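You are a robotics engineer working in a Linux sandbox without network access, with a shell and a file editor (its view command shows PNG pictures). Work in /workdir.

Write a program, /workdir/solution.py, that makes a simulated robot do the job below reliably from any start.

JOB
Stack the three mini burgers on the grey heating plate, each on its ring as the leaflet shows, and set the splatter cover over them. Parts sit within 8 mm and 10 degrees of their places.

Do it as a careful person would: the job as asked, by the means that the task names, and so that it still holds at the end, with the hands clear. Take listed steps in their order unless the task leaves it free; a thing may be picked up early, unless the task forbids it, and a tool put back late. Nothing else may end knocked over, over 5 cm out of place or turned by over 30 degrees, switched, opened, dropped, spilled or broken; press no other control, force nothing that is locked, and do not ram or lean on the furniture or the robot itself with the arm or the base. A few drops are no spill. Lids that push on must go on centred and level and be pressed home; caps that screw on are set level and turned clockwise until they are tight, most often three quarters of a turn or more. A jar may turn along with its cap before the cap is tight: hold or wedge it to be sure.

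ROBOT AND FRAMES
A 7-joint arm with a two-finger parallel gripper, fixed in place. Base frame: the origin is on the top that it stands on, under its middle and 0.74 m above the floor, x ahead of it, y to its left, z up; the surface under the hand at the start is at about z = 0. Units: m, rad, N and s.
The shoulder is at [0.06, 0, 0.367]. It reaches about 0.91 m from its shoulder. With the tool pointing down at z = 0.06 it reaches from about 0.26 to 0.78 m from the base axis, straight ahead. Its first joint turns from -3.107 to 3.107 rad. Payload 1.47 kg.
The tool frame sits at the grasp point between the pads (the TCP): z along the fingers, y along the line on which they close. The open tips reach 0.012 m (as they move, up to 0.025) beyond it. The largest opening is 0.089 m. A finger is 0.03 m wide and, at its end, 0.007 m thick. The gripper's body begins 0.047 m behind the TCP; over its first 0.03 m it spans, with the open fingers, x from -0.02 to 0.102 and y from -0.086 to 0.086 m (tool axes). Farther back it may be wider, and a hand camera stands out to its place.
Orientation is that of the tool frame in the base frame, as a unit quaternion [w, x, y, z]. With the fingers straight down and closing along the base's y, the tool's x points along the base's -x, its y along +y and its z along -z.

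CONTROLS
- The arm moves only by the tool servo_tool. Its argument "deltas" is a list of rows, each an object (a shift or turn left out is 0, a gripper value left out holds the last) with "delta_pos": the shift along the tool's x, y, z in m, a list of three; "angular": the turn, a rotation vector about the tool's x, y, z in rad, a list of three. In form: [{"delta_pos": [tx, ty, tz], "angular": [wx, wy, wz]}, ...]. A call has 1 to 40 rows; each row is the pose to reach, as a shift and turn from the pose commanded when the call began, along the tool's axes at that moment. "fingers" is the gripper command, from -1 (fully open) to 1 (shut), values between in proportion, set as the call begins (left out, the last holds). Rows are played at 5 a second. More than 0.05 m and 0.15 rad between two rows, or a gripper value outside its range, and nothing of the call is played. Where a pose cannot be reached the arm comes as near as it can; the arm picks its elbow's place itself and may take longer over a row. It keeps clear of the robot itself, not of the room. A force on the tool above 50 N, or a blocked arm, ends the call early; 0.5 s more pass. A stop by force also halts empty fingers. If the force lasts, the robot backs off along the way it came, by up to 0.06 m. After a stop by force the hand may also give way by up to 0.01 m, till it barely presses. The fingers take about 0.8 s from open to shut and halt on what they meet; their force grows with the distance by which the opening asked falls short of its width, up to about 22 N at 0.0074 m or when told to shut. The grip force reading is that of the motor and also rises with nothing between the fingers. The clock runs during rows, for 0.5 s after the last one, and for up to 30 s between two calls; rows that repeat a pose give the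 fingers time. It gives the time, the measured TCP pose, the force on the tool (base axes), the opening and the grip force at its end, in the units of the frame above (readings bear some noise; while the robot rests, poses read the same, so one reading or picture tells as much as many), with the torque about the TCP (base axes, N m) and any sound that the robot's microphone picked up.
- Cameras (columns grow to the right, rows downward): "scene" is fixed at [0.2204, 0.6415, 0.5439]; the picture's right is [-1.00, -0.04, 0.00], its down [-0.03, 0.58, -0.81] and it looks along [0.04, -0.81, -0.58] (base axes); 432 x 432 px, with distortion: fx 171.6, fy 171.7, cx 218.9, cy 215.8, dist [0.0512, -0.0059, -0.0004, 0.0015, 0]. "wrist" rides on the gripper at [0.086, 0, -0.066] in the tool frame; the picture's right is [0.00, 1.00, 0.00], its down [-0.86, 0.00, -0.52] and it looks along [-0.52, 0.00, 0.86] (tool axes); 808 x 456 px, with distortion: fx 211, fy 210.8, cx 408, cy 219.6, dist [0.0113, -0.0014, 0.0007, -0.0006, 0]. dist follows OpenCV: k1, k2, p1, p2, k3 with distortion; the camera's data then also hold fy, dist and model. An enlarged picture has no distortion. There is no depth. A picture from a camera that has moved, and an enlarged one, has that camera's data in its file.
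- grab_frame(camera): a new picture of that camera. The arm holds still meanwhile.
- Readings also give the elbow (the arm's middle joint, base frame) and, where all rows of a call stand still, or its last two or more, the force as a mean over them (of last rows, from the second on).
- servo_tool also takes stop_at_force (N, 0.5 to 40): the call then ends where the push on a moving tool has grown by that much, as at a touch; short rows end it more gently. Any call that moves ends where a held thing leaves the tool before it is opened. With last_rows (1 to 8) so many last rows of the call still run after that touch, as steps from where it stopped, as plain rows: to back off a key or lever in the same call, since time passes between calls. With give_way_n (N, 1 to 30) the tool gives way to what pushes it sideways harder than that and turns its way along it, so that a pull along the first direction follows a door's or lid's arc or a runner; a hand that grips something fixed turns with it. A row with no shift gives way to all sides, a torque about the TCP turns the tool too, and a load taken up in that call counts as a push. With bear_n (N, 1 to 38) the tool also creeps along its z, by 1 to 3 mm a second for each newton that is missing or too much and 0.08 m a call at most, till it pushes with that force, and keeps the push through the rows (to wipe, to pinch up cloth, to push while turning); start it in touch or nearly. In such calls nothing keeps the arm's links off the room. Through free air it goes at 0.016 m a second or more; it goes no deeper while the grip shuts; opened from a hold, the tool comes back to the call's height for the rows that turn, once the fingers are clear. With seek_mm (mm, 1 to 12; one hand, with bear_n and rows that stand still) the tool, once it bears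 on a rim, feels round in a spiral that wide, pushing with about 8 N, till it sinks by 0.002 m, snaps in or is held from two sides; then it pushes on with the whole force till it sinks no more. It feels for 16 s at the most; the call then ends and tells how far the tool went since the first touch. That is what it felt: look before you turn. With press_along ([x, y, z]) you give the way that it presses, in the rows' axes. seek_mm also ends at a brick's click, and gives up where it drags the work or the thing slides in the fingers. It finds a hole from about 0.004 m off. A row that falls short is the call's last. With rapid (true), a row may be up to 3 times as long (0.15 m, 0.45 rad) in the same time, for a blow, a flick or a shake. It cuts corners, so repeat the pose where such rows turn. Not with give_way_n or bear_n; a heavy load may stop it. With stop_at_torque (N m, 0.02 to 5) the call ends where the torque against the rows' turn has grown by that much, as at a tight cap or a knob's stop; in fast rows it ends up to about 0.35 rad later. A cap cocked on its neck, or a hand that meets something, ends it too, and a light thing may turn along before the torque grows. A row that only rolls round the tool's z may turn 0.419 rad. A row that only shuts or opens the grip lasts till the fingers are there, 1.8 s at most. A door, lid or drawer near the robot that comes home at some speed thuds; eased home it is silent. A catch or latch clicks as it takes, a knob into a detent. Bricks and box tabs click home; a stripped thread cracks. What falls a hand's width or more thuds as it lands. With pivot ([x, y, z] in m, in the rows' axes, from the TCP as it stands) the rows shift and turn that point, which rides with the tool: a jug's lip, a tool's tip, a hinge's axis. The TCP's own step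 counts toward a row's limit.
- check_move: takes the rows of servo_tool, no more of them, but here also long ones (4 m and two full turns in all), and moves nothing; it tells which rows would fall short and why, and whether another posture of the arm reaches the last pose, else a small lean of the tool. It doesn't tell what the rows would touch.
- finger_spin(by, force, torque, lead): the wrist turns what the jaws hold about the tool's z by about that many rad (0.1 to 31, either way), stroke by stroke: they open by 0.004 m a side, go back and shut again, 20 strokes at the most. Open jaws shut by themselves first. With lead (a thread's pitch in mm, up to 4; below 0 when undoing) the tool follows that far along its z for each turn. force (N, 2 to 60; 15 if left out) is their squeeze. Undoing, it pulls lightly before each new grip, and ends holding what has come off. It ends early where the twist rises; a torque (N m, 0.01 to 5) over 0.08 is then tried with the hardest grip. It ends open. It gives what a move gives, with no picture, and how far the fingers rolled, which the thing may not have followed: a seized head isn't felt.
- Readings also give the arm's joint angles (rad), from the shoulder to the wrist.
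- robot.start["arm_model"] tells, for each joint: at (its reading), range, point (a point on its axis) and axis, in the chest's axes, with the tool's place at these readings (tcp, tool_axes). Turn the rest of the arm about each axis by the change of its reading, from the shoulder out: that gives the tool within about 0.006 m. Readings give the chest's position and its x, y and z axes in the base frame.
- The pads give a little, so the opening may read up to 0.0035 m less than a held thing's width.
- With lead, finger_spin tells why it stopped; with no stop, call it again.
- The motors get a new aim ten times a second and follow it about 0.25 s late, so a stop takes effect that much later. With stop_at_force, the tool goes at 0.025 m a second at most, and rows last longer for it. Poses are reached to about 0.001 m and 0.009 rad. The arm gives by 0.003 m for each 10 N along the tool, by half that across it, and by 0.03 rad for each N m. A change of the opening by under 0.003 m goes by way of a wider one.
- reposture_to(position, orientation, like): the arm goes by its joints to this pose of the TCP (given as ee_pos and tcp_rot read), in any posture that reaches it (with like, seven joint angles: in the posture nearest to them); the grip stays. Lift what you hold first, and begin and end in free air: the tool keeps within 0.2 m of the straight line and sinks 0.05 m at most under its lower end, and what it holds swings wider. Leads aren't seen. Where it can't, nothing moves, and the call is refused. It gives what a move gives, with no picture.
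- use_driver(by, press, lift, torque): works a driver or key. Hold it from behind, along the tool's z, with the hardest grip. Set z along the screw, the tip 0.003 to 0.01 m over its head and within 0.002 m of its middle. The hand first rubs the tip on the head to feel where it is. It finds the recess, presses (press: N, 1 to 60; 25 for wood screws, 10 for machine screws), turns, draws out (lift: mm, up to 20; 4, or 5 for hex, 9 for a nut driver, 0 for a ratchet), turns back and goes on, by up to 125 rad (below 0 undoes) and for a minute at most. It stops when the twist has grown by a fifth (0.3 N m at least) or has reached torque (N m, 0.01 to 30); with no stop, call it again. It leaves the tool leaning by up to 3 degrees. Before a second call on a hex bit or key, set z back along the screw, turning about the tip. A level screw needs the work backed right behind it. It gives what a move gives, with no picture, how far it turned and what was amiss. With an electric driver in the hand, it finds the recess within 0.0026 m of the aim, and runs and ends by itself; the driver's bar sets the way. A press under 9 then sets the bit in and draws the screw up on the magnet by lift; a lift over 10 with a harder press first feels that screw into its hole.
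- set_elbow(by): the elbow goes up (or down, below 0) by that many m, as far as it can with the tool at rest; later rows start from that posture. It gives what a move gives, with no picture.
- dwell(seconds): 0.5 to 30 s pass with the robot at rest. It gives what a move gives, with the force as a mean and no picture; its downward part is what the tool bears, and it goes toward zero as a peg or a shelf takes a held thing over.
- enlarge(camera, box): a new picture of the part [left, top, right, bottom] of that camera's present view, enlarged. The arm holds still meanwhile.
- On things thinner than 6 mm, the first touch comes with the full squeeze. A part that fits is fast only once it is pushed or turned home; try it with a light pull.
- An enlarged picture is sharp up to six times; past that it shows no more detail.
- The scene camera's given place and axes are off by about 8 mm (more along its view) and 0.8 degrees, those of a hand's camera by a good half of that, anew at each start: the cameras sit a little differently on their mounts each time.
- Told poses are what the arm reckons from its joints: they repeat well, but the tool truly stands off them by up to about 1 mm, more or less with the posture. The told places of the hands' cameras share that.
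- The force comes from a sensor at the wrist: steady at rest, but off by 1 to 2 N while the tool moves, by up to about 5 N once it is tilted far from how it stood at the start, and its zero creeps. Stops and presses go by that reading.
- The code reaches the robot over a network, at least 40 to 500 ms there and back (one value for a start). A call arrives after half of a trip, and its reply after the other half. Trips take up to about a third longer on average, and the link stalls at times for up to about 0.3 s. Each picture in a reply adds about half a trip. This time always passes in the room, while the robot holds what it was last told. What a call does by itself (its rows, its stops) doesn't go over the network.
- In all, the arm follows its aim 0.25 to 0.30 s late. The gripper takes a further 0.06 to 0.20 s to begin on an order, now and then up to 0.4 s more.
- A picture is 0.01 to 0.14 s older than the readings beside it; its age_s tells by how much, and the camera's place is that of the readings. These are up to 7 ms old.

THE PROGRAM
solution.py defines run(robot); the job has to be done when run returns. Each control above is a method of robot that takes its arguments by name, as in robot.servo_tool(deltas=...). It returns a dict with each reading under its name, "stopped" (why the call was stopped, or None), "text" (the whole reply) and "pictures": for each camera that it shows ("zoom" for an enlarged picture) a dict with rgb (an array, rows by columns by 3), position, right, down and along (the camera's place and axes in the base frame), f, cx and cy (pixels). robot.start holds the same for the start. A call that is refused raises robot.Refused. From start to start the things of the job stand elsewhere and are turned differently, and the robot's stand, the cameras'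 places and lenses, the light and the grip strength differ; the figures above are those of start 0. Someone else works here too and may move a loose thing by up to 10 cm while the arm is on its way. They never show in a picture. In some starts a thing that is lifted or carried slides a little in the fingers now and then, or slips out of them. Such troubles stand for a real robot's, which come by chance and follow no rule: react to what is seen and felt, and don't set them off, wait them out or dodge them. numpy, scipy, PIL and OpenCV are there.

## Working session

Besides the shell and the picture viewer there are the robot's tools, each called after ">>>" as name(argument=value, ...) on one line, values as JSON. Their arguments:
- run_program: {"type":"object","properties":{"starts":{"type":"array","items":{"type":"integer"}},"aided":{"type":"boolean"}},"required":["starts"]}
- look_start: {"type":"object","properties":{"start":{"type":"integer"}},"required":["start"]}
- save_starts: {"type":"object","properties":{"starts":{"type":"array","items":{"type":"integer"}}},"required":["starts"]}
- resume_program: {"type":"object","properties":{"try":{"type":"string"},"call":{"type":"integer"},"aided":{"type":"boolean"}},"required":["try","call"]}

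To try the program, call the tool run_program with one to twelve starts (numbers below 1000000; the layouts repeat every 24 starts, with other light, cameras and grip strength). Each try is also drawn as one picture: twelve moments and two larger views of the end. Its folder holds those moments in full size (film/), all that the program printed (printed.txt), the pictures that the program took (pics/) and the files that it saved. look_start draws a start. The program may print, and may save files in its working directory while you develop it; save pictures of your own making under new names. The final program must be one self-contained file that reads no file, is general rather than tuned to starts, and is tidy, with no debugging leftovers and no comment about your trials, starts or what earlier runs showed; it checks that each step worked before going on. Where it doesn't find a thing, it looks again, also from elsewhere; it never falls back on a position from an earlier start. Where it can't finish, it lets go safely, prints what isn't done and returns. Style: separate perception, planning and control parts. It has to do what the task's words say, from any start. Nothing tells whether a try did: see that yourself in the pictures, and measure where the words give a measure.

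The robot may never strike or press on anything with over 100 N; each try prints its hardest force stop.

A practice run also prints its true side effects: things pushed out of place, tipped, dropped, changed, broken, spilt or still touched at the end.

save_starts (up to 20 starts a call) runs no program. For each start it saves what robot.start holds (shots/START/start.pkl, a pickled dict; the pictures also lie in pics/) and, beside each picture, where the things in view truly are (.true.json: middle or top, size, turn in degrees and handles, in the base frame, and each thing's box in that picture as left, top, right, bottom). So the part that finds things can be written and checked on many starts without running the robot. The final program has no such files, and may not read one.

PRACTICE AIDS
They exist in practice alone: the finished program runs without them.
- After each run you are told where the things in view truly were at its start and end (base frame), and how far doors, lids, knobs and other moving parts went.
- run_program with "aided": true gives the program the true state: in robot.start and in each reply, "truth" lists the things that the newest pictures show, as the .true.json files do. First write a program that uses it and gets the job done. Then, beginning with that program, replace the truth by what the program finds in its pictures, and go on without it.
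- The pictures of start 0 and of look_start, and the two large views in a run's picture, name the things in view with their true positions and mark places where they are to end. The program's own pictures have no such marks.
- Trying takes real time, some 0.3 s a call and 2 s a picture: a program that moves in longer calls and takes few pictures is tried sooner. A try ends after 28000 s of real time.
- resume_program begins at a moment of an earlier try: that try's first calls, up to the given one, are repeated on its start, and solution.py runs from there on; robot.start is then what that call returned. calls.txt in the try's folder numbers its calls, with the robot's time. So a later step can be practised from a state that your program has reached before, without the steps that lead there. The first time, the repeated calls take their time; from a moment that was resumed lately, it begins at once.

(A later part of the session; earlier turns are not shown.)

```bash
cd /workdir; cat src/f_scene.py src/h_control.py
```

```text
# =============================================================================
# Perception: the scene
# =============================================================================

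ROUGH = (0.01, 0.01, 0.006, 0.12, 0.12, 0.3)        # spreads of a part's pose, as for FLAT
LEANING = (0.004, 0.004, 0.0007, 0.035, 0.035, 0.1)
ANYWHERE = (0.01, 0.01, 0.02, 0.3, 0.3, 0.3)
IN_HAND = (0.003, 0.0007, 0.0015, 0.03, 0.08, 0.03)
AT_KNOB = (0.001, 0.001, 0.0005, 0.002, 0.002, 0.1)  # spreads of the cover's pose
HANGING = (0.002, 0.002, 0.003, 0.03, 0.015, 0.1)
FOUND = 0.45                                        # the least support of a fit that counts


class Scene:
    """What is known of the things on the table."""

    def __init__(self):
        self.stand = Thing(STAND, np.eye(4))
        self.plate = self.cover = self.leaflet = self.table = None
        self.boards, self.loose = [], []
        self.stacks = [[] for _ in RECIPES]

    def things(self, but=None):
        known = [self.stand, self.plate, self.cover, self.leaflet, *self.boards, *self.loose,
                 *(part for stack in self.stacks for part in stack)]
        return [thing for thing in known if thing is not None and thing is not but]

    def screens(self):
        """The corners of the tall things that hide others."""
        return [transform(thing.pose, thing.kind.outline)
                for thing in (self.stand, self.leaflet) if thing is not None]

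    def clearance(self, points, but=None, radii=0.0):
        """How near these points, or balls round them, come to the table or to a thing."""
        least = np.min(points[:, 2] - radii)
        for thing in self.things(but):
            near = np.linalg.norm(points[:, :2] - thing.pose[:2, 3], axis=1) - radii
            if near.min() < thing.kind.extent + min(least, 0.03):
                least = min(least, np.min(thing.distance(points) - radii))
        return float(least)

    def ground(self, points, but=None):
        """The height of whatever lies under these points."""
        return np.max([thing.heights(points) for thing in self.things(but)
                       if thing not in (self.stand, self.leaflet)], axis=0)

    def next_place(self, ring):
        """The pose for the next part on a ring."""
        height = PLATE_FLOOR + sum(part.kind.height for part in self.stacks[ring])
        return self.plate.pose @ make_pose((RING_PLACES[ring], 0, height))

    def lies_on_plate(self, part):
        foot = transform(part.pose, circle(part.kind.width / 2 + 0.004))
        return bool(self.plate.heights(foot).any())

    def move_plate(self, pose):
        """Takes note of a new pose of the plate, with the burgers on it."""
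        change = pose @ inverse(self.plate.pose)
        for thing in [self.plate] + [part for stack in self.stacks for part in stack]:
            thing.pose = change @ thing.pose


def open_table(scene, chart):
    """The cells of the table that are not under the robot's stand."""
    return chart.table() & (scene.stand.distance(CELLS) > 0)


def sight_plate(scene, views):
    """The plate's rough pose."""
    chart = Chart(views, PLATE_FLOOR, scene.screens())
    pose = find_slab(chart, PLATE, open_table(scene, chart))
    if pose is None:
        raise Trouble("the heating plate is not in sight")
    return pose


def read_furniture(scene, views):
    """Finds the table, the boards, the leaflet and the cover."""
    scene.leaflet = None
    chart = Chart(views, 0.006, scene.screens())
    scene.table, scene.boards = open_table(scene, chart), []
    for kind in (BUN_BOARD, FILLING_BOARD):
        pose = find_slab(chart, kind, scene.table)
        if pose is None:
            raise Trouble(f"the {kind.name} is not in sight")
        if kind is FILLING_BOARD:
            pose = turn_to_rail(chart, pose, scene)
        pose = fit_outline(views, kind, pose, FLAT, 0.012, scene.screens()).pose
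        scene.boards.append(Thing(kind, level_pose(*pose[:2, 3], 0, yaw_of(pose))))
    bare = scene.table & np.all([thing.distance(CELLS) > 0.01
                                 for thing in [scene.plate] + scene.boards], axis=0)
    pose = find_leaflet(Chart(views, 0.0, scene.screens()), bare)
    if pose is None:
        raise Trouble("the leaflet is not in sight")
    scene.leaflet = Thing(LEAFLET, fit_outline(views, PAGE, pose, FLAT, 0.012, scene.screens()).pose)


def turn_to_rail(chart, pose, scene):
    """The filling board's pose, turned by quarters till its rail lies under the cheddar."""
    cheese = CELLS[(chart.share(CHEDDAR.colour) > 0.5) & scene.table]

    def on_rail(pose):
        local = transform(inverse(pose), cheese)[:, :2] - (0, RAIL_PLACE)
        return (plan_distance(local, 0.26, CHEDDAR.width) < 0).sum()

    return max((pose @ level_pose(0, 0, 0, quarter * np.pi / 2) for quarter in range(4)), key=on_rail)


def read_cover(scene, views):
    pose = find_cover(views, scene.table, scene.screens())
    if pose is None:
        raise Trouble("the splatter cover is not in sight")
    scene.cover = Thing(COVER, pose)


def sight_parts(scene, views, z=0.018):
    """The parts that these views show, but for those in the burgers, best first."""
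    parts = []
    for score, kind, pose in find_parts(Chart(views, z, scene.screens()), scene.table):
        stacked = any(stack[-1].kind is kind and ground_distance(stack[-1].pose, pose) < 0.045
                      for stack in scene.stacks if stack)
        if score > 0.3 and not stacked:
            parts.append(Thing(kind, shifted(pose, (0, 0, z - kind.height * 0.7))))
    return parts


def read_parts(scene, views):
    """Lists the loose parts. Tells whether all that the burgers still need are among them."""
    wanted = Counter(kind for recipe, stack in zip(RECIPES, scene.stacks)
                     for kind in recipe[len(stack):])
    scene.loose = []
    for z in (0.018, 0.045, 0.075):
        for part in sight_parts(scene, views, z) if +wanted else ():
            known = any(ground_distance(part.pose, other.pose) < 0.03 for other in scene.loose)
            if wanted[part.kind] > 0 and not known and refit(scene, part, best_views(scene, views, part)):
                wanted[part.kind] -= 1
                scene.loose.append(part)
    return not +wanted


def follow_parts(scene, view):
    """Takes note of loose parts that a view shows at a new place."""
    for seen in sight_parts(scene, [view]):
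        alike = sorted((part for part in scene.loose if part.kind is seen.kind),
                       key=lambda part: ground_distance(part.pose, seen.pose))
        if not alike or ground_distance(seen.pose, view.tool) > 0.25 \
                or ground_distance(alike[0].pose, seen.pose) < 0.008:
            continue
        if not refit(scene, seen, [view], but=alike[0], least=0.65):
            continue
        for part in alike:
            distance = ground_distance(part.pose, seen.pose)
            if distance < 0.02 or distance < 0.2 and is_gone(scene, part, view):
                part.pose = seen.pose
                break


def is_gone(scene, part, view):
    """Whether a view shows a part's place without the part's colours."""
    points = transform(part.pose, circle(0.019, part.kind.height * 0.8))
    pixels = view.project(points)[0][None]
    shown = view.shows(pixels, screens=scene.screens())
    shares = colour_shares(view.tones_of(view.colours_at(pixels)))
    return shown.mean() > 0.3 and share_of(shares, part.kind.colour)[shown].mean() < 0.3


def has_moved(scene, goal, view, load):
    """Whether a view past a load shows that the burger or the plate under a goal has moved."""
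    if not scene.plate.heights(goal[None, :3, 3])[0]:
        return False
    below, limit, screens = scene.plate, 0.012, scene.screens()
    if load.thing.kind is not COVER:
        screens.append(transform(view.tool @ load.pose, body_points(load.thing.kind)))
        for stack in filter(None, scene.stacks):
            if ground_distance(stack[-1].pose, goal) < 0.02:
                below, limit = stack[-1], 0.004
    fit = fit_outline([view], below.kind, below.pose, FLAT, 0.008, screens)
    shift, turn = difference(fit.pose, below.pose)
    return fit.sight > 0.3 and (fit.support < 0.3 or shift > limit or turn > 10 * limit + 0.05)


def best_views(scene, views, thing, count=3):
    """The views that show a thing whole and from nearest above."""
    def quality(view):
        rim = view.project(transform(thing.pose, circle(0.03, 0.01)))[0]
        ray = view.pose[:3, 3] - thing.pose[:3, 3]
        return view.shows(rim[None], screens=scene.screens()).mean() ** 4 * ray[2] / (ray @ ray)

    return sorted(views, key=quality, reverse=True)[:count]


def rest_poses(scene, part, pose, but):
    """The ways in which a part near this pose can rest on what lies under it."""
    radius = part.kind.width / 2
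    foot = np.vstack([circle(radius), circle(radius * 0.7, count=32), circle(radius * 0.3, count=12)])
    steps = np.linspace(-0.5, 0.5, 41)
    slopes = lattice(steps, steps, [0])
    shifts = np.vstack([np.zeros(3), circle(0.003, count=6), circle(0.006, count=8)])
    middle = transform(pose, (0, 0, part.kind.height / 2))
    rests = []
    for heights in scene.ground(middle + shifts[:, None] + foot, but):
        levels = (heights - slopes @ foot.T).max(1)
        best = (levels + 0.002 * np.linalg.norm(slopes, axis=1)).argmin()
        if all(abs(levels[best] - z) > 0.002 or np.linalg.norm(slopes[best] - slope) > 0.08
               for z, slope in rests):
            rests.append((levels[best], slopes[best]))
    poses = []
    for z, slope in rests:
        tilt = make_pose(turn=np.cross(slope, (0, 0, 1)))
        foot_middle = middle - tilt[:3, 2] * part.kind.height / 2
        poses.append(shifted(tilt @ level_pose(0, 0, 0, yaw_of(pose)), (*foot_middle[:2], z)))
    return poses


def refit(scene, part, views, but=None, least=FOUND):
    """Corrects the pose of a part that lies within about a centimetre of it. Tells if it is there."""
    def fit(guess, spread, reach):
        return fit_outline(views, part.kind, guess, spread, reach, scene.screens())

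    turns = np.radians((0, 30, 60) if part.kind.square else (0,))
    rough = min((fit(part.pose @ level_pose(0, 0, 0, turn), ROUGH, 0.012) for turn in turns),
                key=lambda each: each.cost)
    best = min((fit(pose, LEANING if tilt_of(pose) > 0.01 else FLAT, 0.005)
                for pose in rest_poses(scene, part, rough.pose, but or part)),
               key=lambda each: each.cost)
    if len(views) > 1 and best.support < 0.7:
        free = fit(rough.pose, ANYWHERE, 0.008)
        if free.support > max(0.7, best.support + 0.2):
            best = free
    if best.support < least or best.sight < 0.2:
        return False
    part.pose = best.pose
    return True


def fit_turned(views, kind, guess, spread, screens=()):
    """The best fit of a thing that may be turned some degrees from a guess."""
    return min((fit_outline(views, kind, guess @ level_pose(0, 0, 0, turn), spread, 0.008, screens)
                for turn in ((0,) if kind.round else (0, -0.07, 0.07))), key=lambda fit: fit.cost)


def locate_held(view, kind, in_hand):
    """The pose of a held thing in the tool frame, corrected if the view shows it well."""
    # The spreads are meant along the tool's axes, so a part's frame is turned to match them.
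    if kind is not COVER:
        turn = yaw_of(inverse(in_hand))
        in_hand = in_hand @ level_pose(0, 0, 0, turn - wrap(turn, np.pi / 2) * kind.square)
    fit = fit_turned([view], kind, view.tool @ in_hand, HANGING if kind is COVER else IN_HAND)
    return inverse(view.tool) @ fit.pose if fit.support > FOUND else in_hand


def locate_cover(scene, views, guess):
    """The standing cover's pose, or None: its knob tells where it is, its outline how it is turned."""
    knob = fit_outline(views, KNOB, guess @ TO_KNOB, FLAT, 0.008, scene.screens())
    if knob.support < FOUND:
        return None
    fit = fit_turned(views, COVER, knob.pose @ inverse(TO_KNOB), AT_KNOB, scene.screens())
    return fit.pose if fit.support > 0.3 else None


# =============================================================================
# Control
# =============================================================================

TOUCH_FORCE = 3.5
HOLDING_FORCE = 0.45    # empty fingers read less, even the softest part more


class Arm:
    """The robot's controls in terms of poses, with its latest readings."""

    def __init__(self, robot):
        self.robot, self.reading = robot, robot.start
        self.camera = Camera()

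    @property
    def tool(self):
        w, x, y, z = self.reading["tcp_rot"]
        return make_pose(self.reading["ee_pos"], Rotation.from_quat([x, y, z, w]).as_rotvec())

    @property
    def joints(self):
        return np.array(self.reading["joint angles"])

    @property
    def opening(self):
        return self.reading["width"]

    def call(self, control, **arguments):
        try:
            reply = getattr(self.robot, control)(**arguments)
        except self.robot.Refused as refusal:
            raise Trouble(f"{control} was refused: {refusal}") from None
        if "ee_pos" in reply:
            self.reading = reply
        return reply

    def look(self):
        picture = self.call("grab_frame", camera="wrist")["pictures"]["wrist"]
        return View(self.camera, picture, self.tool, self.opening)

    def is_at(self, pose, tolerance=0.003):
        shift, turn = difference(self.tool, pose)
        return shift < tolerance and turn < 10 * tolerance

    def follow(self, goal, parts, **extras):
        """Moves the tool along a straight line, in rows that end at these parts of the way."""
        change = inverse(self.tool) @ goal
        rows = [{"delta_pos": (change[:3, 3] * part).tolist(),
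                 "angular": (turn_of(change) * part).tolist()} for part in parts]
        self.call("servo_tool", deltas=rows, **extras)

    def slide(self, goal):
        """Moves the tool straight through free air. Tells whether it got there."""
        shift, turn = difference(self.tool, goal)
        count = int(min(39, max(shift / 0.025, turn / 0.1))) + 1
        self.follow(goal, np.arange(1, count + 1) / count)
        return self.is_at(goal)

    def feel_to(self, goal):
        """Moves the tool straight, ever more slowly, till a touch. Tells how far it stayed short."""
        way = max(difference(self.tool, goal)[0], 0.001)
        left = np.r_[np.arange(0.0, 0.004, 0.001), 0.004, 0.006, np.arange(0.009, 0.12, 0.004)]
        self.follow(goal, 1 - left[left < way][::-1] / way, stop_at_force=TOUCH_FORCE)
        short = difference(self.tool, goal)[0]
        return short if self.reading["stopped"] or short > 0.002 else 0.0

    def swing(self, tool, joints):
        """Moves by the joints to a pose. Tells whether the arm took the order."""
        x, y, z, w = Rotation.from_matrix(tool[:3, :3]).as_quat().tolist()
        try:
            self.call("reposture_to", position=tool[:3, 3].tolist(), orientation=[w, x, y, z],
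                      like=joints.tolist())
        except Trouble:
            return False
        return True

    def set_fingers(self, opening):
        self.call("servo_tool", deltas=[{}], fingers=float(np.clip(1 - 2 * opening / WIDEST_OPENING, -1, 1)))

    def squeeze(self, opening):
        """Shuts the fingers on a thing and waits till they have come to rest."""
        self.set_fingers(opening)
        for _ in range(5):
            before = self.opening
            self.call("dwell", seconds=0.5)
            if abs(self.opening - before) < 0.0007 and self.opening < opening + 0.014:
                return

    def holds(self):
        """Whether the fingers press on something. A weak reading is taken again, as it is noisy."""
        for _ in range(5):
            if self.reading["grip_force"] > HOLDING_FORCE:
                return True
            self.call("dwell", seconds=0.5)
        return False

    def load_stirred(self):
        """Whether the last move ended early because a held thing seemed to leave the fingers."""
        return "left the tool" in (self.reading["stopped"] or "")
```

```bash
cd /workdir; cat src/g_plan.py
```

```text
# =============================================================================
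# Planning
# =============================================================================

SHOULDER = np.array([0.06, 0.0])
# The grips that are tried, as steps of turn (in degrees), leans, and how far the fingers may stay
# short of the thing's middle: coarsely, then finely, then at the edge of what can be reached.
GRIP_GRIDS = ((15, np.arange(-4, 6) * 0.15, 0.0), (6, np.arange(-9, 13) * 0.075, 0.0),
              (10, np.arange(-6, 10) * 0.1, 0.009))
TIP_GAP = 0.0025        # between the fingertips and the underside of the part they hold
LEAST_ROOM = 0.001      # between the hand and anything else, beyond that thing's berth
SPARE_OPENING = 0.016
LOOK_HEIGHT = 0.10
ABOVE = 0.04
HOVER = 0.05
COVER_HOVER = 0.09


def hand_down(position, yaw, lean=0.0):
    """The pose of a hand that points down with its camera toward yaw; lean raises the camera."""
    return level_pose(*position, yaw) @ make_pose(turn=(0, -lean, 0)) @ np.diag([1, -1, -1, 1.0])


def hand_out(bearing, radius, z, lean=0.0):
    """A hand at this bearing and distance from the shoulder, with its camera outside."""
    x, y = SHOULDER + radius * np.array([np.cos(bearing), np.sin(bearing)])
    return hand_down((x, y, z), bearing, lean)


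def bearing_of(pose):
    return float(np.arctan2(pose[1, 3] - SHOULDER[1], pose[0, 3] - SHOULDER[0]))


def twist_of(tool):
    """How far the wrist is turned from having the camera outside."""
    return wrap(yaw_of(tool) - bearing_of(tool))


def raised(pose, height):
    return shifted(pose, (0, 0, height))


def backed(tool, way):
    """A tool pose drawn back along the fingers."""
    return tool @ make_pose((0, 0, -way))


@lru_cache(maxsize=None)
def hand_points(opening):
    """Points on the fingers and on the gripper's body, in the tool frame."""
    z, inner, outer = np.array(finger_sections(opening))[::-1].T
    xs = np.linspace(-FINGER_WIDTH / 2, FINGER_WIDTH / 2, 5)
    fingers = [lattice(xs, np.outer((-1, 1), (np.interp(level, z, inner),
                                              np.interp(level, z, outer))).ravel(), [level])
               for level in [*(z[-1] - np.array([0, 0.005, 0.012, 0.024, 0.036, 0.048])), PALM, z[0]]]
    body = [rectangle(most - least, width, level, 0.016) + ((least + most) / 2, 0, 0)
            for level, least, most, width in HAND_SLICES]
    palm = lattice((-0.005, 0.018), np.linspace(-0.04, 0.04, 5), [HAND_SLICES[0][0]])
    return np.vstack(fingers + body + [palm])


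def body_points(kind):
    """Points on a carried thing, in its own frame."""
    _, _, _, length, width, height, _ = kind.boxes[0]
    return np.vstack([circle(width / 2, z, 16) if kind.round else rectangle(length, width, z, 0.015)
                      for z in (0, height)])


def turns(axis, angles):
    """The rotations about the y (1) or z (2) axis by these angles."""
    return Rotation.from_rotvec(np.outer(angles, np.eye(3)[axis])).as_matrix()


def unit(vectors):
    return vectors / np.linalg.norm(vectors, axis=-1, keepdims=True)


def roll_and_bend(rotations):
    """The angles of rotations that are a turn about z and then one about y."""
    return (np.arctan2(-rotations[:, 0, 1], rotations[:, 1, 1]),
            np.arctan2(-rotations[:, 2, 0], rotations[:, 2, 2]))


class Kinematics:
    """The arm's chain of joints. Standing straight, they turn about z and y by turns."""

    def __init__(self, start):
        model, chest = start["arm_model"], np.array(start["chest position"])
        self.home, self.limits = np.array(model["at"]), np.array(model["range"])
        self.points, self.axes = np.array(model["point"]) + chest, unit(np.array(model["axis"]))
        self.tool = make_pose(np.array(model["tcp"]) + chest, turn_of(np.array(model["tool_axes"]).T))
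        self.straight, points = self.chain(np.zeros(7))
        self.shoulder = points[1]
        self.upper_arm, self.forearm, self.hand = np.diff(
            [points[1], points[3], points[5], self.straight[:3, 3]], axis=0)

    def chain(self, joints):
        """The tool's pose, and a point on each joint's axis."""
        pose, points = np.eye(4), []
        for point, axis, angle in zip(self.points, self.axes, joints - self.home):
            points.append(pose[:3, :3] @ point + pose[:3, 3])
            turn = make_pose(turn=axis * angle)
            turn[:3, 3] = point - turn[:3, :3] @ point
            pose = pose @ turn
        return pose @ self.tool, np.array(points)

    def postures(self, tool):
        """The elbow-up joint angles that reach a pose, one row for each roll of the last joint."""
        q7 = wrap(np.arange(120) * np.pi / 60 - twist_of(tool))
        hand = tool[:3, :3] @ self.straight[:3, :3].T @ turns(2, -q7)
        span = tool[:3, 3] - hand @ self.hand - self.shoulder
        along, hinge = unit(span), hand[:, :, 1]
        (upper, fore), (upper_angle, fore_angle) = zip(*[
            (np.hypot(x, z), np.arctan2(x, z)) for x, _, z in (self.upper_arm, self.forearm)])
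        with np.errstate(invalid="ignore"):
            q4 = np.arccos(((span ** 2).sum(1) - upper ** 2 - fore ** 2) / (2 * upper * fore))
            q4 = np.where(np.isnan(q4), -9.0, q4 + upper_angle - fore_angle)
            x, _, z = (self.upper_arm + turns(1, q4) @ self.forearm).T
            span_angle = np.arctan2(x, z)
            # The elbow swings round the span till the forearm is square to the wrist's hinge.
            square = np.cross(along, hinge)
            cosine = -(along * hinge).sum(1) / np.tan(q4 - span_angle) / np.linalg.norm(square, axis=1)
            sine = np.sqrt(1 - cosine ** 2) * np.where(square[:, 2] < 0, 1, -1)
        down = cosine[:, None] * np.cross(unit(square), along) + sine[:, None] * unit(square)
        valid = np.isfinite(sine) & (q4 > 0) & (down[:, 2] < 0)
        frames = np.stack([down, np.cross(along, down), along], -1)[valid]
        hand, q4, q7 = hand[valid], q4[valid], q7[valid]
        if not valid.any():
            return np.empty((0, 7))
        arm = frames @ turns(1, -span_angle[valid])
        q3 = wrap(np.arctan2(arm[:, 2, 1], -arm[:, 2, 0]), np.pi)
        q1, q2 = roll_and_bend(arm @ turns(2, -q3))
        q5, q6 = roll_and_bend((arm @ turns(1, q4)).transpose(0, 2, 1) @ hand)
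        joints = np.c_[q1, q2, q3, q4, q5, q6, q7]
        return joints[np.all((joints > self.limits[:, 0] + 0.08) & (joints < self.limits[:, 1] - 0.08), 1)]

    def solve(self, tool, like=None, loyalty=0.15):
        """The easiest joint angles that reach a pose, not far from those given, or None."""
        postures = self.postures(tool)
        cost = strain_of(postures) + (0 if like is None else loyalty * np.abs(postures - like).sum(1))
        return postures[cost.argmin()] if len(postures) else None

    def choices(self, tool, like):
        """The easy postures for a pose that differ in the roll of the wrist, the easiest first."""
        postures, chosen = self.postures(tool), []
        cost = strain_of(postures) + 0.03 * np.abs(postures - like).sum(1)
        for index in cost.argsort():
            if cost[index] < cost.min() + 1 and all(abs(postures[index, 4] - q[4]) > 2 for q in chosen):
                chosen.append(postures[index])
        return chosen


def strain_of(joints):
    """Dislike of an elbow swung aside, a rolled wrist, and an arm that is all folded or stretched."""
    _, q2, q3, q4, q5, _, _ = np.abs(joints).T
    return (q3 * (0.2 + 2 * q2) + 0.1 * q5 + 5 * np.maximum(0, q4 - 2.97) + 2 * np.maximum(0, 0.9 - q4))


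def is_like(joints, other):
    """Whether the arm gets from one posture to the other without a swing of its elbow or wrist."""
    first, second = (np.array([q2 * np.cos(q3), q2 * np.sin(q3), q4, q5, q6, q7 / 1.5])
                     for _, q2, q3, q4, q5, q6, q7 in (joints, other))
    return np.abs(first - second).max() < 0.8


@dataclass
class Load:
    """A thing in the hand, and its pose in the tool frame."""
    thing: Thing
    pose: np.ndarray


class Planner:
    """Chooses grips, ways to set things down, viewpoints and routes that keep clear of the scene."""

    def __init__(self, kinematics, scene):
        self.kinematics, self.scene = kinematics, scene
        self.shunned = []       # tool poses at which something has gone wrong

    def room(self, tool, opening, load=None, but=None):
        """The clearance of the hand, with its load, at a pose."""
        points = hand_points(round(opening, 3))
        if load is not None:
            points = np.vstack([points, transform(load.pose, body_points(load.thing.kind))])
        return self.scene.clearance(transform(tool, points), load.thing if load else but)

    def arm_room(self, joints):
        """The clearance of the forearm and the wrist."""
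        points = self.kinematics.chain(joints)[1]
        balls = np.vstack([np.linspace(points[3], points[4], 5), np.linspace(points[5], points[6], 3)])
        return self.scene.clearance(balls, radii=0.06)

    def strain(self, *tools):
        """How awkward it is to pass through these poses in one posture; endless if it cannot be."""
        worst, last = 0.0, None
        for tool in tools:
            joints = self.kinematics.solve(tool, last)
            if joints is None or self.arm_room(joints) < 0 \
                    or last is not None and not is_like(joints, last):
                return np.inf
            failures = sum(shift < 0.02 and turn < 0.2
                           for shift, turn in (difference(tool, other) for other in self.shunned))
            worst, last = max(worst, strain_of(joints) + failures), joints
        return worst

    def cheapest(self, options, thing, place, lift, leave, later=lambda key: 0.0):
        """The best of some (cost, tool pose, key) options for holding a thing at a place.

        The fingers must be able to open and shut there. The hand, full or empty, must be able
        to come and go as leave tells. A pose may be lifted a little to clear what lies under the
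        fingertips. later tells by an option's key what it will cost afterwards.
        Returns the cost and the pose.
        """
        shut, wide = thing.kind.width, thing.kind.width + SPARE_OPENING
        least = min(LEAST_ROOM, thing.kind.height / 8)
        best = (np.inf, None)
        for cost, lowest, key in sorted(options, key=lambda option: option[0]):
            if cost >= best[0]:
                break
            cost += later(key)
            height = 0.0
            while height <= lift and cost < best[0]:
                tool = shifted(lowest, place[:3, 2] * height)
                lack = least - min(self.room(tool, opening, but=thing) for opening in (shut, wide))
                if lack < 0:
                    break
                height += max(lack + 0.0001, 0.0007)
            else:
                continue
            load = Load(thing, inverse(tool) @ place)
            room = min(self.room(leave(tool, way), wide, load if way > 0.02 else None, thing)
                       for way in (0.005, 0.015, 0.03, HOVER, 0.07, 0.09))
            cost += 100 * height + 100 * max(0, 0.006 - room)
            if room > least and cost < best[0]:
                cost += self.strain(leave(tool, HOVER), tool)
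                if cost < best[0]:
                    best = (cost, tool)
        return best

    def grip(self, thing, goal=None, near=None):
        """The tool pose for gripping a thing so that it can be set down on a goal, or None."""
        kind = thing.kind
        gap, lift = TIP_GAP, min(0.004, kind.height - TIP_GAP - 0.004)
        if kind is COVER:
            gap += KNOB_FOOT
        elif kind is CHEDDAR:
            gap, lift = -TIP_GAP, TIP_GAP + 0.002

        @lru_cache(maxsize=None)
        def later(key):
            if goal is None:
                return 0.0
            return self.set_down(Load(thing, inverse(grip_pose(kind, gap, *key))), goal)[0]

        for step, leans, short in GRIP_GRIDS:
            options = []
            for yaw, lean in itertools.product(np.radians(np.arange(0, 360, 90 if kind.square else step)),
                                               leans):
                tool = thing.pose @ grip_pose(kind, gap, yaw, lean, short)
                cost = abs(lean) * (1.2 if lean > 0 else 1.6) + posture_cost(tool, near)
                if kind is COVER:
                    cost += abs(np.cos(yaw))
                options.append((cost, tool, (yaw if kind is COVER else 0.0, lean, short)))
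            tool = self.cheapest(options, thing, thing.pose, lift, backed, later)[1]
            if tool is not None:
                return tool
        return None

    def set_down(self, load, goal, near=None):
        """The best tool pose for setting a load on a goal, turned as its shape allows, with its cost."""
        thing = load.thing
        step = 180 if thing.kind is COVER else 90 if thing.kind.square else 15
        tools = [goal @ level_pose(0, 0, 0, yaw) @ inverse(load.pose)
                 for yaw in np.radians(np.arange(0, 360, step))]
        options = [(posture_cost(tool, near), tool, None) for tool in tools]
        return self.cheapest(options, thing, goal, 0.006, raised)

    def viewpoint(self, tool, opening):
        """A pose above a grip, and aside if it can be, from which the thing shows at another angle."""
        aside = [tool[:3, 1] * 0.06, tool[:3, 1] * -0.06, tool[:3, 0] * -0.05, np.zeros(3)]
        poses = [shifted(backed(tool, height), shift * (1, 1, 0))
                 for height in (LOOK_HEIGHT, LOOK_HEIGHT + 0.05, HOVER) for shift in aside]
        for pose in poses:
            if self.room(pose, opening) > 0.02 and self.strain(pose) < 0.5:
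                return pose
        return backed(tool, HOVER)

    def parking_places(self, part):
        """The nearest places on bare table where a part is out of the way and easy to grip again."""
        cells = CELLS[::4, ::4][cv2.erode(self.scene.table.astype(np.uint8), np.ones((31, 31)),
                                          borderValue=0)[::4, ::4] > 0]
        radius = np.linalg.norm(cells[:, :2] - SHOULDER, axis=1)
        cells = cells[(radius > 0.25) & (radius < 0.62) & (cells[:, 0] > 0)]
        room = np.min([thing.distance(cells + (0, 0, 0.002)) - (0.05 if thing.kind.height > 0.05 else 0)
                       for thing in self.scene.things(but=part)], axis=0)
        cost = np.linalg.norm(cells - part.pose[:3, 3], axis=1) + 20 * np.maximum(0, 0.06 - room)
        return [level_pose(*cells[index]) for index in cost.argsort()[:40:8] if room[index] > 0.035]

    def line_is_clear(self, start, goal, opening, load):
        """Whether a straight way is no tighter than its ends, or wide enough anyway."""
        count = int(np.linalg.norm(goal[:3, 3] - start[:3, 3]) / 0.015) + 3
        rooms = [self.room(between(start, goal, part), opening, load) for part in np.linspace(0, 1, count)]
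        return min(rooms) > min(0.015, rooms[0], rooms[-1]) - 0.002

    def way_out(self, tool, opening, load):
        """A pose a little nearer to the open air that the hand can slide to."""
        outward = tool[:2, 3] - SHOULDER
        aside = unit(outward) * np.clip(0.4 - np.linalg.norm(outward), -0.06, 0.06)
        up = np.clip(0.35 - tool[2, 3], 0, 0.06)
        least = min(0.02, self.room(tool, opening, load))
        for pose in (shifted(tool, shift) for shift in ((*aside, up), (0, 0, up), (*aside, 0))):
            if self.room(pose, opening, load) >= least and self.line_is_clear(tool, pose, opening, load):
                return pose
        return tool

    def least_room(self, start, goal, opening, load):
        """The clearance that a sweep has to keep: a safe one, or nearly that at its ends."""
        return min(0.02, self.room(start, opening, load), self.room(goal, opening, load)) - 0.003

    def sweep_is_clear(self, start, goal, opening, load, least):
        for joints in np.linspace(start, goal, int(np.abs(goal - start).max() / 0.07) + 3):
            if self.room(self.kinematics.chain(joints)[0], opening, load) < least \
                    or self.arm_room(joints) < min(0.0, self.arm_room(start) - 0.002):
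                return False
        return True

    def route(self, joints, goal, opening, load):
        """The lowest clear route to a pose as a list of joint angles, or None."""
        solve, start = self.kinematics.solve, self.kinematics.chain(joints)[0]
        least = self.least_room(start, goal, opening, load)
        bearing = (bearing_of(start) + bearing_of(goal)) / 2
        turn = level_pose(0, 0, 0, -(twist_of(start) + twist_of(goal)) / 2)
        for end, z, upright in itertools.product(self.kinematics.choices(goal, joints),
                                                 (0.0, 0.13, 0.17, 0.22, 0.28, 0.34), (True, False)):
            first, last = (None if z < pose[2, 3] + 0.01 else
                           solve(raised(pose, z - pose[2, 3]) if upright
                                 else backed(pose, (pose[2, 3] - z) / pose[2, 2]), like, 1.0)
                           for pose, like in ((start, joints), (goal, end)))
            for radius in (None, 0.4, 0.3) if z else (None,):
                middle = radius and solve(hand_out(bearing, radius, z) @ turn, (joints + end) / 2)
                route = [via for via in (first, middle, last, end) if via is not None]
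                if all(self.sweep_is_clear(a, b, opening, load, least)
                       for a, b in zip([joints] + route, route)):
                    return route
        return None


def grip_pose(kind, gap, yaw, lean, short):
    """The tool's pose in a thing's frame for a grip with the lowest point of the tips at gap."""
    # A leaning finger meets the thing near the lower corner of its tip.
    along = min(FINGER_WIDTH / 2, 0.003 / max(1e-6, abs(np.sin(lean))))
    contact = (np.sign(lean) * (along - FINGER_WIDTH / 2), 0, tip_reach(kind.width))
    spot = (-np.sign(lean) * short, 0, gap + along * abs(np.sin(lean)))
    return level_pose(0, 0, 0, yaw) @ hand_down(spot, 0.0, lean) @ make_pose(np.negative(contact))


def posture_cost(tool, near):
    """Dislike of a twisted or sideways tipped hand, and of leaving a pose already taken."""
    cost = 0.06 * twist_of(tool) ** 2 + 1.5 * abs(tool[2, 1])
    if near is not None:
        cost += 0.8 * np.linalg.norm(turn_of(inverse(near) @ tool))
    return cost
```

```bash
cd /workdir; cat src/i_steps.py; cat dev/wrap.py
```

```text
# =============================================================================
# The job's steps
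# =============================================================================

SURVEY_BEARINGS = np.array([-1.4, -0.7, 0.0, 0.7, 1.4])
SEATING_OFFSETS = ((0, 0, 0, 0), (0, 0.0025, 0, 0), (0, -0.0025, 0, 0), (0.0025, 0, 0, 0),
                   (-0.0025, 0, 0, 0), (0, 0, 0, 0.018), (0, 0, 0, -0.018))
LOADED_ROLL = 0.6
MOST_MOVES, MOST_TROUBLES_IN_A_ROW = 60, 7


class Job:
    """Surveys the table, builds the burgers layer by layer and covers them."""

    def __init__(self, robot):
        self.arm, self.scene = Arm(robot), Scene()
        self.planner = Planner(Kinematics(robot.start), self.scene)
        self.load = None
        self.settings = Counter()       # how often a part was set on each (ring, layer)
        self.doubted = None             # the last place that seemed to have moved
        self.covered = False

    # ---- Moving about ----

    def go(self, goal):
        """Brings the hand to a pose through free air."""
        arm, planner = self.arm, self.planner
        for attempt in range(6):
            posture = planner.kinematics.solve(goal, arm.joints)
            if posture is None:
                break
            near = difference(arm.tool, goal)[0] < 0.16 and is_like(posture, arm.joints)
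            if near and attempt != 1 and planner.line_is_clear(arm.tool, goal, arm.opening, self.load):
                arrived = arm.slide(goal)
            else:
                route = planner.route(arm.joints, goal, arm.opening, self.load)
                arrived = route is not None and self.travel(route)
                if not arrived and (attempt or route is None):
                    arm.slide(planner.way_out(arm.tool, arm.opening, self.load))
            self.check_load()
            if arrived:
                return
        planner.shunned.append(goal)
        raise Trouble("the hand does not get where it should")

    def travel(self, route):
        """Moves the joints straight from posture to posture. Tells whether the hand got there.

        The arm takes wide turns, and with a load also rolls of the wrist, only in stages.
        Where it refuses a stage, or has strayed into a posture from which that is not safe,
        the tool slides along the way that was planned.
        """
        arm, planner, chain = self.arm, self.planner, self.planner.kinematics.chain
        postures = [arm.joints]
        for goal in route:
            change = np.abs(goal - postures[-1])
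            stages = int(max(change[0], change[4] / LOADED_ROLL if self.load else 0)) + 1
            postures += list(np.linspace(postures[-1], goal, stages + 1)[1:])
        for start, goal in zip(postures, postures[1:]):
            tool = chain(goal)[0]
            least = planner.least_room(arm.tool, tool, arm.opening, self.load)
            if not (planner.sweep_is_clear(arm.joints, goal, arm.opening, self.load, least)
                    and arm.swing(tool, goal)):
                way = np.linspace(start, goal, int(np.abs(goal - start).max() / 0.3) + 2)[1:]
                if not all(arm.slide(chain(joints)[0]) for joints in way):
                    return False
            self.check_load()
            if not arm.is_at(tool, 0.008):
                return False
        return True

    def look_from(self, poses):
        """Views from those of the poses that the hand can get to."""
        views = []
        for pose in poses:
            if self.planner.room(pose, self.arm.opening) > 0.02 and self.planner.strain(pose) < np.inf:
                with suppress(Trouble):
                    self.go(pose)
                    views.append(self.arm.look())
        return views

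    def look_round(self, radius, z, lean, twist=0.0):
        """Views from a row of bearings, beginning at the nearer end."""
        bearings = SURVEY_BEARINGS[::-1] if bearing_of(self.arm.tool) > 0 else SURVEY_BEARINGS
        return self.look_from(hand_out(bearing, radius, z, lean) @ level_pose(0, 0, 0, twist)
                              for bearing in bearings)

    def look_at_plate(self, count=4):
        """Views of the plate from different sides and heights."""
        poses = []
        for along, z, twist, lean in ((0.0, 0.23, 0.0, 0.3), (0.06, 0.17, 1.6, 0.0),
                                      (0.0, 0.16, 0.0, 0.0), (-0.06, 0.17, -1.6, 0.0))[:count]:
            spot = self.scene.plate.pose @ make_pose((along, 0, 0))
            radius = max(np.linalg.norm(spot[:2, 3] - SHOULDER), 0.26 + 0.25 * lean)
            poses.append(hand_out(bearing_of(spot), radius, z, lean) @ level_pose(0, 0, 0, twist))
        return self.look_from(poses)

    # ---- Finding things ----

    def survey(self):
        """Finds all things anew. The first time, it also calibrates the camera."""
        arm, scene = self.arm, self.scene
        first = not arm.camera.calibrated
        arm.set_fingers(WIDEST_OPENING)
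        if first:
            self.go(hand_out(bearing_of(arm.tool), 0.44, 0.39, 0.45))
        views = self.look_round(0.44, 0.39, 0.45)
        if len(views) < 2:
            raise Trouble("the table cannot be surveyed")
        if first:
            arm.camera.balance(views)
            scene.plate = Thing(PLATE, sight_plate(scene, views))
            read_furniture(scene, views)
            read_cover(scene, views)
        views += self.measure_plate(views, calibrate=first)
        arm.camera.calibrated = True
        read_furniture(scene, views)
        read_cover(scene, views)
        complete = read_parts(scene, views)
        while self.drop_disturbed(views):
            complete = read_parts(scene, views)
        for radius, z, lean, twist in ((0.28, 0.24, 0.0, 1.5), (0.58, 0.36, 0.5, 0.0)):
            if not complete:
                views += self.look_round(radius, z, lean, twist)
                complete = read_parts(scene, views)

    def measure_plate(self, wide_views, calibrate=False):
        """Measures the plate's pose, given views from afar. Returns the close views it took."""
        scene = self.scene
        if not calibrate:
            rough = sight_plate(scene, wide_views)
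            turn = wrap(yaw_of(rough) - yaw_of(scene.plate.pose), np.pi)
            scene.move_plate(level_pose(*rough[:3, 3], yaw_of(scene.plate.pose) + turn))
        views = self.look_at_plate()
        if len(views) < 2:
            raise Trouble("the plate cannot be seen from near")
        fit = fit_plate(views + wide_views, scene.plate.pose, calibrate)
        if fit.support < FOUND:
            raise Trouble("the plate's outline does not fit")
        scene.move_plate(read_dots(views, fit.pose) if calibrate else fit.pose)
        return views

    def drop_disturbed(self, views):
        """Takes the top parts that are no longer in their places off the burgers' lists."""
        scene, disturbed = self.scene, False
        if scene.plate.heights(scene.cover.pose[None, :3, 3])[0]:
            return False
        for stack in filter(None, scene.stacks):
            top = Thing(stack[-1].kind, stack[-1].pose)
            if any(ground_distance(top.pose, part.pose) < 0.055 for part in scene.loose):
                continue
            nearest = best_views(scene, views, top, 2)
            if refit(scene, top, nearest, but=stack[-1]):
                moved = ground_distance(top.pose, stack[-1].pose) > 0.005
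            else:
                moved = all(is_gone(scene, top, view) for view in nearest)
            if moved:
                stack.pop()
                disturbed = True
        return disturbed

    def check_place(self, view, goal):
        """Raises a Trouble if a view shows that the plate or the burger under a goal has moved.

        A place that a survey has confirmed since it was doubted is not doubted again.
        """
        confirmed = self.doubted is not None and difference(self.doubted, goal)[0] < 0.002
        if not confirmed and has_moved(self.scene, goal, view, self.load):
            self.doubted = goal
            raise Trouble("the plate or a burger is not where it was")

    def find(self, thing, views):
        """Corrects a part's or the cover's pose from close views. Tells whether it is there."""
        if thing.kind is not COVER:
            return refit(self.scene, thing, views)
        pose = locate_cover(self.scene, views, thing.pose)
        if pose is not None:
            thing.pose = pose
        return pose is not None

    # ---- Handling a thing ----

    def plan_grip(self, thing, goal, near=None):
        grip = self.planner.grip(thing, goal, near)
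        if grip is None:
            raise Trouble(f"there is no way to grip the {thing.kind.name}")
        return grip

    def approach(self, thing, goal):
        """Brings the open hand just above a thing, looking twice on the way. Returns the grip."""
        arm, opening = self.arm, thing.kind.width + SPARE_OPENING
        for _ in range(3):
            grip = self.plan_grip(thing, goal)
            self.go(self.planner.viewpoint(grip, arm.opening))
            far = arm.look()
            follow_parts(self.scene, far)
            if not self.find(thing, [far]):
                break
            if ground_distance(thing.pose, arm.tool) > 0.13:
                continue
            grip = self.plan_grip(thing, goal, grip)
            arm.set_fingers(opening)
            self.go(backed(grip, ABOVE))
            close, before = arm.look(), thing.pose
            if not self.find(thing, [close]):
                self.planner.shunned.append(grip)
                follow_parts(self.scene, close)
            elif ground_distance(thing.pose, before) < 0.006 and self.find(thing, [far, close]):
                return self.plan_grip(thing, goal, grip)
        raise Trouble(f"the {thing.kind.name} is not where it was")

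    def pick(self, thing, grip):
        """Grips a thing, lifts it and checks that it came along."""
        arm, kind = self.arm, thing.kind
        self.go(backed(grip, ABOVE))
        short = arm.feel_to(grip)
        if short > 0.004:
            self.planner.shunned.append(grip)
            arm.slide(backed(grip, HOVER))
            raise Trouble(f"a finger met something at the {kind.name}")
        if short:
            arm.slide(backed(arm.tool, 0.002))
        arm.squeeze(kind.width - kind.squeeze)
        in_hand = inverse(arm.tool) @ thing.pose
        in_hand[1, 3] = 0.0
        self.load = Load(thing, in_hand)
        try:
            self.check_load()
            self.carry(backed(grip, HOVER))
        except Lost:
            self.planner.shunned.append(grip)
            raise

    def check_load(self):
        """Raises a Trouble if the fingers have lost their load."""
        if self.load is not None and not self.arm.holds():
            name = self.load.thing.kind.name
            self.let_go()
            raise Lost(f"the {name} is not in the hand")

    def carry(self, goal):
        """Takes the load a short, straight way."""
        for _ in range(3):
            arrived = self.arm.slide(goal)
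            self.check_load()
            if arrived:
                return
        raise Trouble("the hand does not get where it should")

    def look_at_load(self):
        """Looks how the load sits in the hand, and returns the view."""
        self.check_load()
        view = self.arm.look()
        self.load.pose = locate_held(view, self.load.thing.kind, self.load.pose)
        return view

    def let_go(self):
        """Opens the hand and notes its load as lying under it."""
        arm, thing = self.arm, self.load.thing
        pose = arm.tool @ self.load.pose
        arm.set_fingers(thing.kind.width + SPARE_OPENING)
        foot = COVER.outline[COVER.outline[:, 2] == 0] if thing.kind is COVER else np.zeros((1, 3))
        height = np.median(self.scene.ground(transform(pose, foot), but=thing))
        thing.pose, self.load = level_pose(*pose[:2, 3], height, yaw_of(pose)), None

    def plan_set_down(self, goal, near=None):
        tool = self.planner.set_down(self.load, goal, near)[1]
        if tool is None:
            raise Trouble(f"there is no way to set the {self.load.thing.kind.name} down")
        return tool

    def put(self, goal):
        """Carries the load to a goal, sets it down gently and returns a view from above."""
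        arm, thing = self.arm, self.load.thing
        tool = self.plan_set_down(goal)
        height = COVER_HOVER if thing.kind is COVER else HOVER
        self.go(raised(tool, height))
        view = self.look_at_load()
        self.check_place(view, goal)
        tool = self.plan_set_down(goal, tool)
        if thing.kind is COVER:
            self.carry(raised(tool, height))
        self.lower(tool)
        self.let_go()
        arm.slide(raised(arm.tool, HOVER))
        return arm.look()

    def lower(self, tool):
        """Lowers the load till it rests. A cover that meets the plate's rim is tried a little aside."""
        cover = self.load.thing.kind is COVER
        place = tool @ self.load.pose
        tries = [(offset, 0.004) for offset in SEATING_OFFSETS if cover] + [((0, 0, 0, 0), 0.012)]
        for offset, allowed in tries:
            aim = place @ level_pose(*offset) @ inverse(self.load.pose)
            self.carry(raised(aim, 0.018))
            if self.feel_down(raised(aim, 0.0003)) < allowed:
                return
            self.carry(raised(aim, 0.018))
        self.planner.shunned.append(tool)
        self.carry(raised(tool, COVER_HOVER if cover else HOVER))
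        raise Trouble(f"the {self.load.thing.kind.name} met something on its way down")

    def feel_down(self, goal):
        """Feels the load's way to a goal. Tells how far it stayed short."""
        for _ in range(4):
            short = self.arm.feel_to(goal)
            if short < 0.001 or not self.arm.load_stirred():
                break
            self.check_load()
        return short

    def transfer(self, thing, goal):
        """Moves a thing to a goal and looks where it came to lie."""
        grip = self.approach(thing, goal)
        if self.adopt(thing):
            self.arm.slide(backed(self.arm.tool, 0.02))
            return
        self.pick(thing, grip)
        view = self.put(goal)
        if not self.find(thing, [view]):
            raise Lost(f"the {thing.kind.name} is not where it was set down")
        self.adopt(thing)

    # ---- The burgers and the cover ----

    def open_rings(self):
        """The rings that still lack their part of the leaflet's present step."""
        stacks = self.scene.stacks
        layer = min(map(len, stacks))
        return [ring for ring, stack in enumerate(stacks) if len(stack) == layer < len(RECIPES[ring])]

    def adopt(self, thing):
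        """Counts a thing as done if it sits well in a place that waits for it."""
        scene = self.scene
        if thing.kind is COVER:
            seat = raised(scene.plate.pose, PLATE_FLOOR)
            self.covered = sits_at(thing, seat, 0.004, np.pi)
            return self.covered
        for ring in self.open_rings():
            stack = scene.stacks[ring]
            tolerance = min(0.003 + 0.001 * self.settings[ring, len(stack)], 0.0065)
            if RECIPES[ring][len(stack)] is thing.kind \
                    and sits_at(thing, scene.next_place(ring), tolerance, np.pi / 2):
                scene.loose.remove(thing)
                stack.append(thing)
                return True
        return False

    def next_move(self):
        """The next part to move and its goal. What lies astray on the plate goes first."""
        scene, planner = self.scene, self.planner
        strays = [part for part in scene.loose if scene.lies_on_plate(part)]
        moves = [(part, ring) for ring in self.open_rings() for part in strays or scene.loose
                 if part.kind is RECIPES[ring][len(scene.stacks[ring])]
                 and all(other is part or ground_distance(other.pose, scene.next_place(ring)) > 0.062
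                         for other in strays)]
        moves.sort(key=lambda move: ground_distance(move[0].pose, scene.next_place(move[1])))
        for part, ring in moves:
            if planner.grip(part, scene.next_place(ring)) is not None:
                self.settings[ring, len(scene.stacks[ring])] += 1
                return part, scene.next_place(ring)
        wanted = [part for part, _ in moves]
        in_the_way = [other for part in wanted for other in scene.loose
                      if ground_distance(part.pose, other.pose) < 0.14 and other not in wanted]
        for part in strays + wanted + in_the_way:
            for place in planner.parking_places(part):
                if planner.grip(part, place) is not None:
                    return part, place
        raise Trouble("no part for the next step can be found or gripped")

    def step(self):
        """Does the next move of the job."""
        if self.open_rings():
            self.transfer(*self.next_move())
        elif self.drop_disturbed(self.look_at_plate(1)):
            raise Trouble("a burger has been disturbed")
        else:
            self.transfer(self.scene.cover, raised(self.scene.plate.pose, PLATE_FLOOR))

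    def unload(self):
        """Sets down whatever the hand still holds, where it does no harm."""
        if self.load is None:
            return
        thing = self.load.thing
        for place in [thing.pose] + self.planner.parking_places(thing):
            try:
                if self.load is not None:
                    self.put(place)
            except Trouble as trouble:
                print(f"Setting down failed: {trouble}.")
        if self.load is not None:
            self.arm.feel_to(raised(self.arm.tool, -0.1))
            self.let_go()

    def withdraw(self):
        """Takes the empty hand well above the table."""
        try:
            self.go(hand_out(bearing_of(self.arm.tool), 0.4, 0.32, 0.2))
        except Trouble:
            self.arm.slide(raised(self.arm.tool, 0.1))

    def work(self):
        """Works till the cover is on, surveying the table anew after a trouble."""
        surveyed, troubles = False, 0
        for _ in range(MOST_MOVES):
            try:
                if not surveyed:
                    self.survey()
                    surveyed = True
                self.step()
                troubles = 0
            except Trouble as trouble:
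                print(f"Trouble: {trouble}.")
                troubles += 1
                surveyed = surveyed and isinstance(trouble, Lost)
                self.unload()
            if self.covered or troubles == MOST_TROUBLES_IN_A_ROW:
                break
        self.withdraw()

    def report(self):
        if self.covered:
            print("Done: the three burgers are stacked and covered.")
            return
        for ring, (recipe, stack) in enumerate(zip(RECIPES, self.scene.stacks), 1):
            if len(stack) < len(recipe):
                print(f"Not done: burger {ring} lacks", ", ".join(k.name for k in recipe[len(stack):]))
        print("Not done: the cover is not in its place.")


def sits_at(thing, place, tolerance, period):
    """Whether a thing lies level at a place, and turned to it if it is not round."""
    turn = wrap(yaw_of(thing.pose) - yaw_of(place), period)
    return (ground_distance(thing.pose, place) < tolerance and tilt_of(thing.pose) < 0.08
            and abs(thing.pose[2, 3] - place[2, 3]) < 0.003
            and (abs(turn) < 0.09 or not (thing.kind.square or thing.kind is COVER)))


def run(robot):
    job = Job(robot)
    job.work()
    job.report()


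# ---- dev logging ----
import pickle as _pk, time as _tm, traceback as _tb
_LOG=[]; _STATE={'t':0,'truth':None}
_NM={'mini bun base':BASE,'mini bun top':TOP,'mini patty':PATTY,'chicken fillet':CHICKEN,'onion ring':ONION,'tomato slice':TOMATO,'cheddar square':CHEDDAR,'heating plate':PLATE,'splatter cover':COVER}
_f=open('dev.txt','w')
def _say(*a): print('%6.1f'%_STATE['t'],*a,file=_f,flush=True)
_print=print
def print(*a,**k):
    if 'file' not in k: _say('PRINT',*a)
    _print(*a,**k)
class _Proxy:
    def __init__(s,r): s.r=r; s.start=r.start; s.Refused=r.Refused; _LOG.append(('start',{},_strip(r.start)))
    def __getattr__(s,n):
        def f(**k):
            try: rep=getattr(s.r,n)(**k)
            except s.r.Refused as e: _LOG.append((n,k,str(e))); _say('REFUSED',n,e); raise
            _LOG.append((n,k,_strip(rep))); _STATE['t']=rep.get('time_s',_STATE['t']); _STATE['n']=len(_LOG)-1
            if rep.get('truth'): _STATE['truth']=rep['truth']
            if rep.get('stopped') or rep.get('sound'): _say('#%d STOP'%(len(_LOG)-1),n,rep.get('stopped'),rep.get('sound'),rep.get('wrist_force'))
            return rep
        return f
def _strip(rep):
    d=dict(rep); d['pictures']={k:dict(p,rgb=cv2.imencode('.png',np.asarray(p['rgb']),[16,1])[1]) for k,p in (rep.get('pictures') or {}).items()}; return d
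def _err(kind,pose):
    T=[t for t in _STATE['truth'] or [] if _NM.get(t['name']) is kind]
    c=transform(pose,(0,0,kind.height/2)); s='at %s tilt %.0f'%(c.round(4),np.degrees(tilt_of(pose)))
    if T:
        t=min(T,key=lambda t:np.linalg.norm(c-t['centre'])); s+=' ERR %s true tilt %s'%(((c-t['centre'])*1000).round(1),t['tilt'])
        if kind.square or kind in (COVER,PLATE): s+=' yawerr %.1f'%np.degrees(wrap(yaw_of(pose)-np.radians(t['yaw']),np.pi/2))
    return s
_fo=fit_outline
def fit_outline(*a,**k):
    f=_fo(*a,**k); _STATE.setdefault('fits',[]).append(f); return f
def _sup(pose):
    F=_STATE.pop('fits',[]); m=[f for f in F if pose is not None and np.allclose(f.pose,pose,atol=1e-6)]
    return ('sup %.2f sight %.2f'%(m[-1].support,m[-1].sight)) if m else 'sups %s'%[round(f.support,2) for f in F[-5:]]
def _hook(name,after):
    o=getattr(Job,name)
    def g(self,*a,**k):
        _STATE.pop('fits',None)
        try: r=o(self,*a,**k)
        except Trouble: _say('#%s'%_STATE.get('n'),name,'raised',_sup(None)); raise
        after(self,r,*a,**k); return r
    setattr(Job,name,g)
_hook('find',lambda s,r,t,v: _say('#%d find'%_STATE['n'],t.kind.name,len(v),r,_err(t.kind,t.pose),_sup(t.pose if r else None)))
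_hook('look_at_load',lambda s,r: _say('#%d held'%_STATE['n'],(s.load.pose[:3,3]*1000).round(1),'w',s.arm.opening,'g',s.arm.reading['grip_force'],_err(s.load.thing.kind,s.arm.tool@s.load.pose),_sup(s.arm.tool@s.load.pose)))
_hook('next_move',lambda s,r: _say('MOVE',r[0].kind.name,r[0].pose[:3,3].round(3),'->',r[1][:3,3].round(4)))
_hook('approach',lambda s,r,t,g: _say('grip twist %.2f lean %.2f'%(twist_of(r),np.arcsin((inverse(t.pose)@r)[2,0])),'in hand',((inverse(r)@t.pose)[:3,3]*1000).round(1)))
_og=Arm.squeeze
def _g(s,o):
    _og(s,o); _say('squeeze %.4f'%o,s.opening,s.reading['grip_force'])
Arm.squeeze=_g
_of=Arm.feel_to
def _ft(s,g):
    r=_of(s,g)
    if r: _say('short %.4f'%r)
    return r
Arm.feel_to=_ft
_hook('let_go',lambda s,r: _say('let go twist %.2f'%twist_of(s.arm.tool),s.arm.joints.round(2),s.arm.reading['wrist_force']))
_hook('adopt',lambda s,r,t: r and _say('adopted',t.kind.name))
_hm=has_moved
def has_moved(scene,goal,view,load):
    _STATE.pop('fits',None); r=_hm(scene,goal,view,load); F=_STATE.pop('fits',[])
    if F:
        b=min([scene.plate]+[s[-1] for s in scene.stacks if s],key=lambda t:difference(t.pose,F[-1].pose)[0])
        _say('place',r,b.kind.name,((F[-1].pose-b.pose)[:2,3]*1000).round(1),'turn %.3f sup %.2f sight %.2f'%(difference(F[-1].pose,b.pose)[1],F[-1].support,F[-1].sight))
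    return r
_hook('survey',lambda s,r: _say('SURVEY',len(s.scene.loose),'plate',_err(PLATE,s.scene.plate.pose),'mount',s.arm.camera.mount[:3,3].round(4),turn_of(s.arm.camera.mount).round(4)))
def _dump(s,r):
    _STATE['ns']=_STATE.get('ns',0)+1
    _pk.dump([(t.kind.name,t.pose) for t in s.scene.things()]+[('table',s.scene.table)],open('scene%d.pkl'%_STATE['ns'],'wb'))
_hook('survey',_dump)
_run=run
def run(robot):
    try: _run(_Proxy(robot))
    except Exception: _say(_tb.format_exc()); raise
    finally: _say('cpu',_tm.process_time()); _pk.dump(_LOG,open('replay.pkl','wb'))
```

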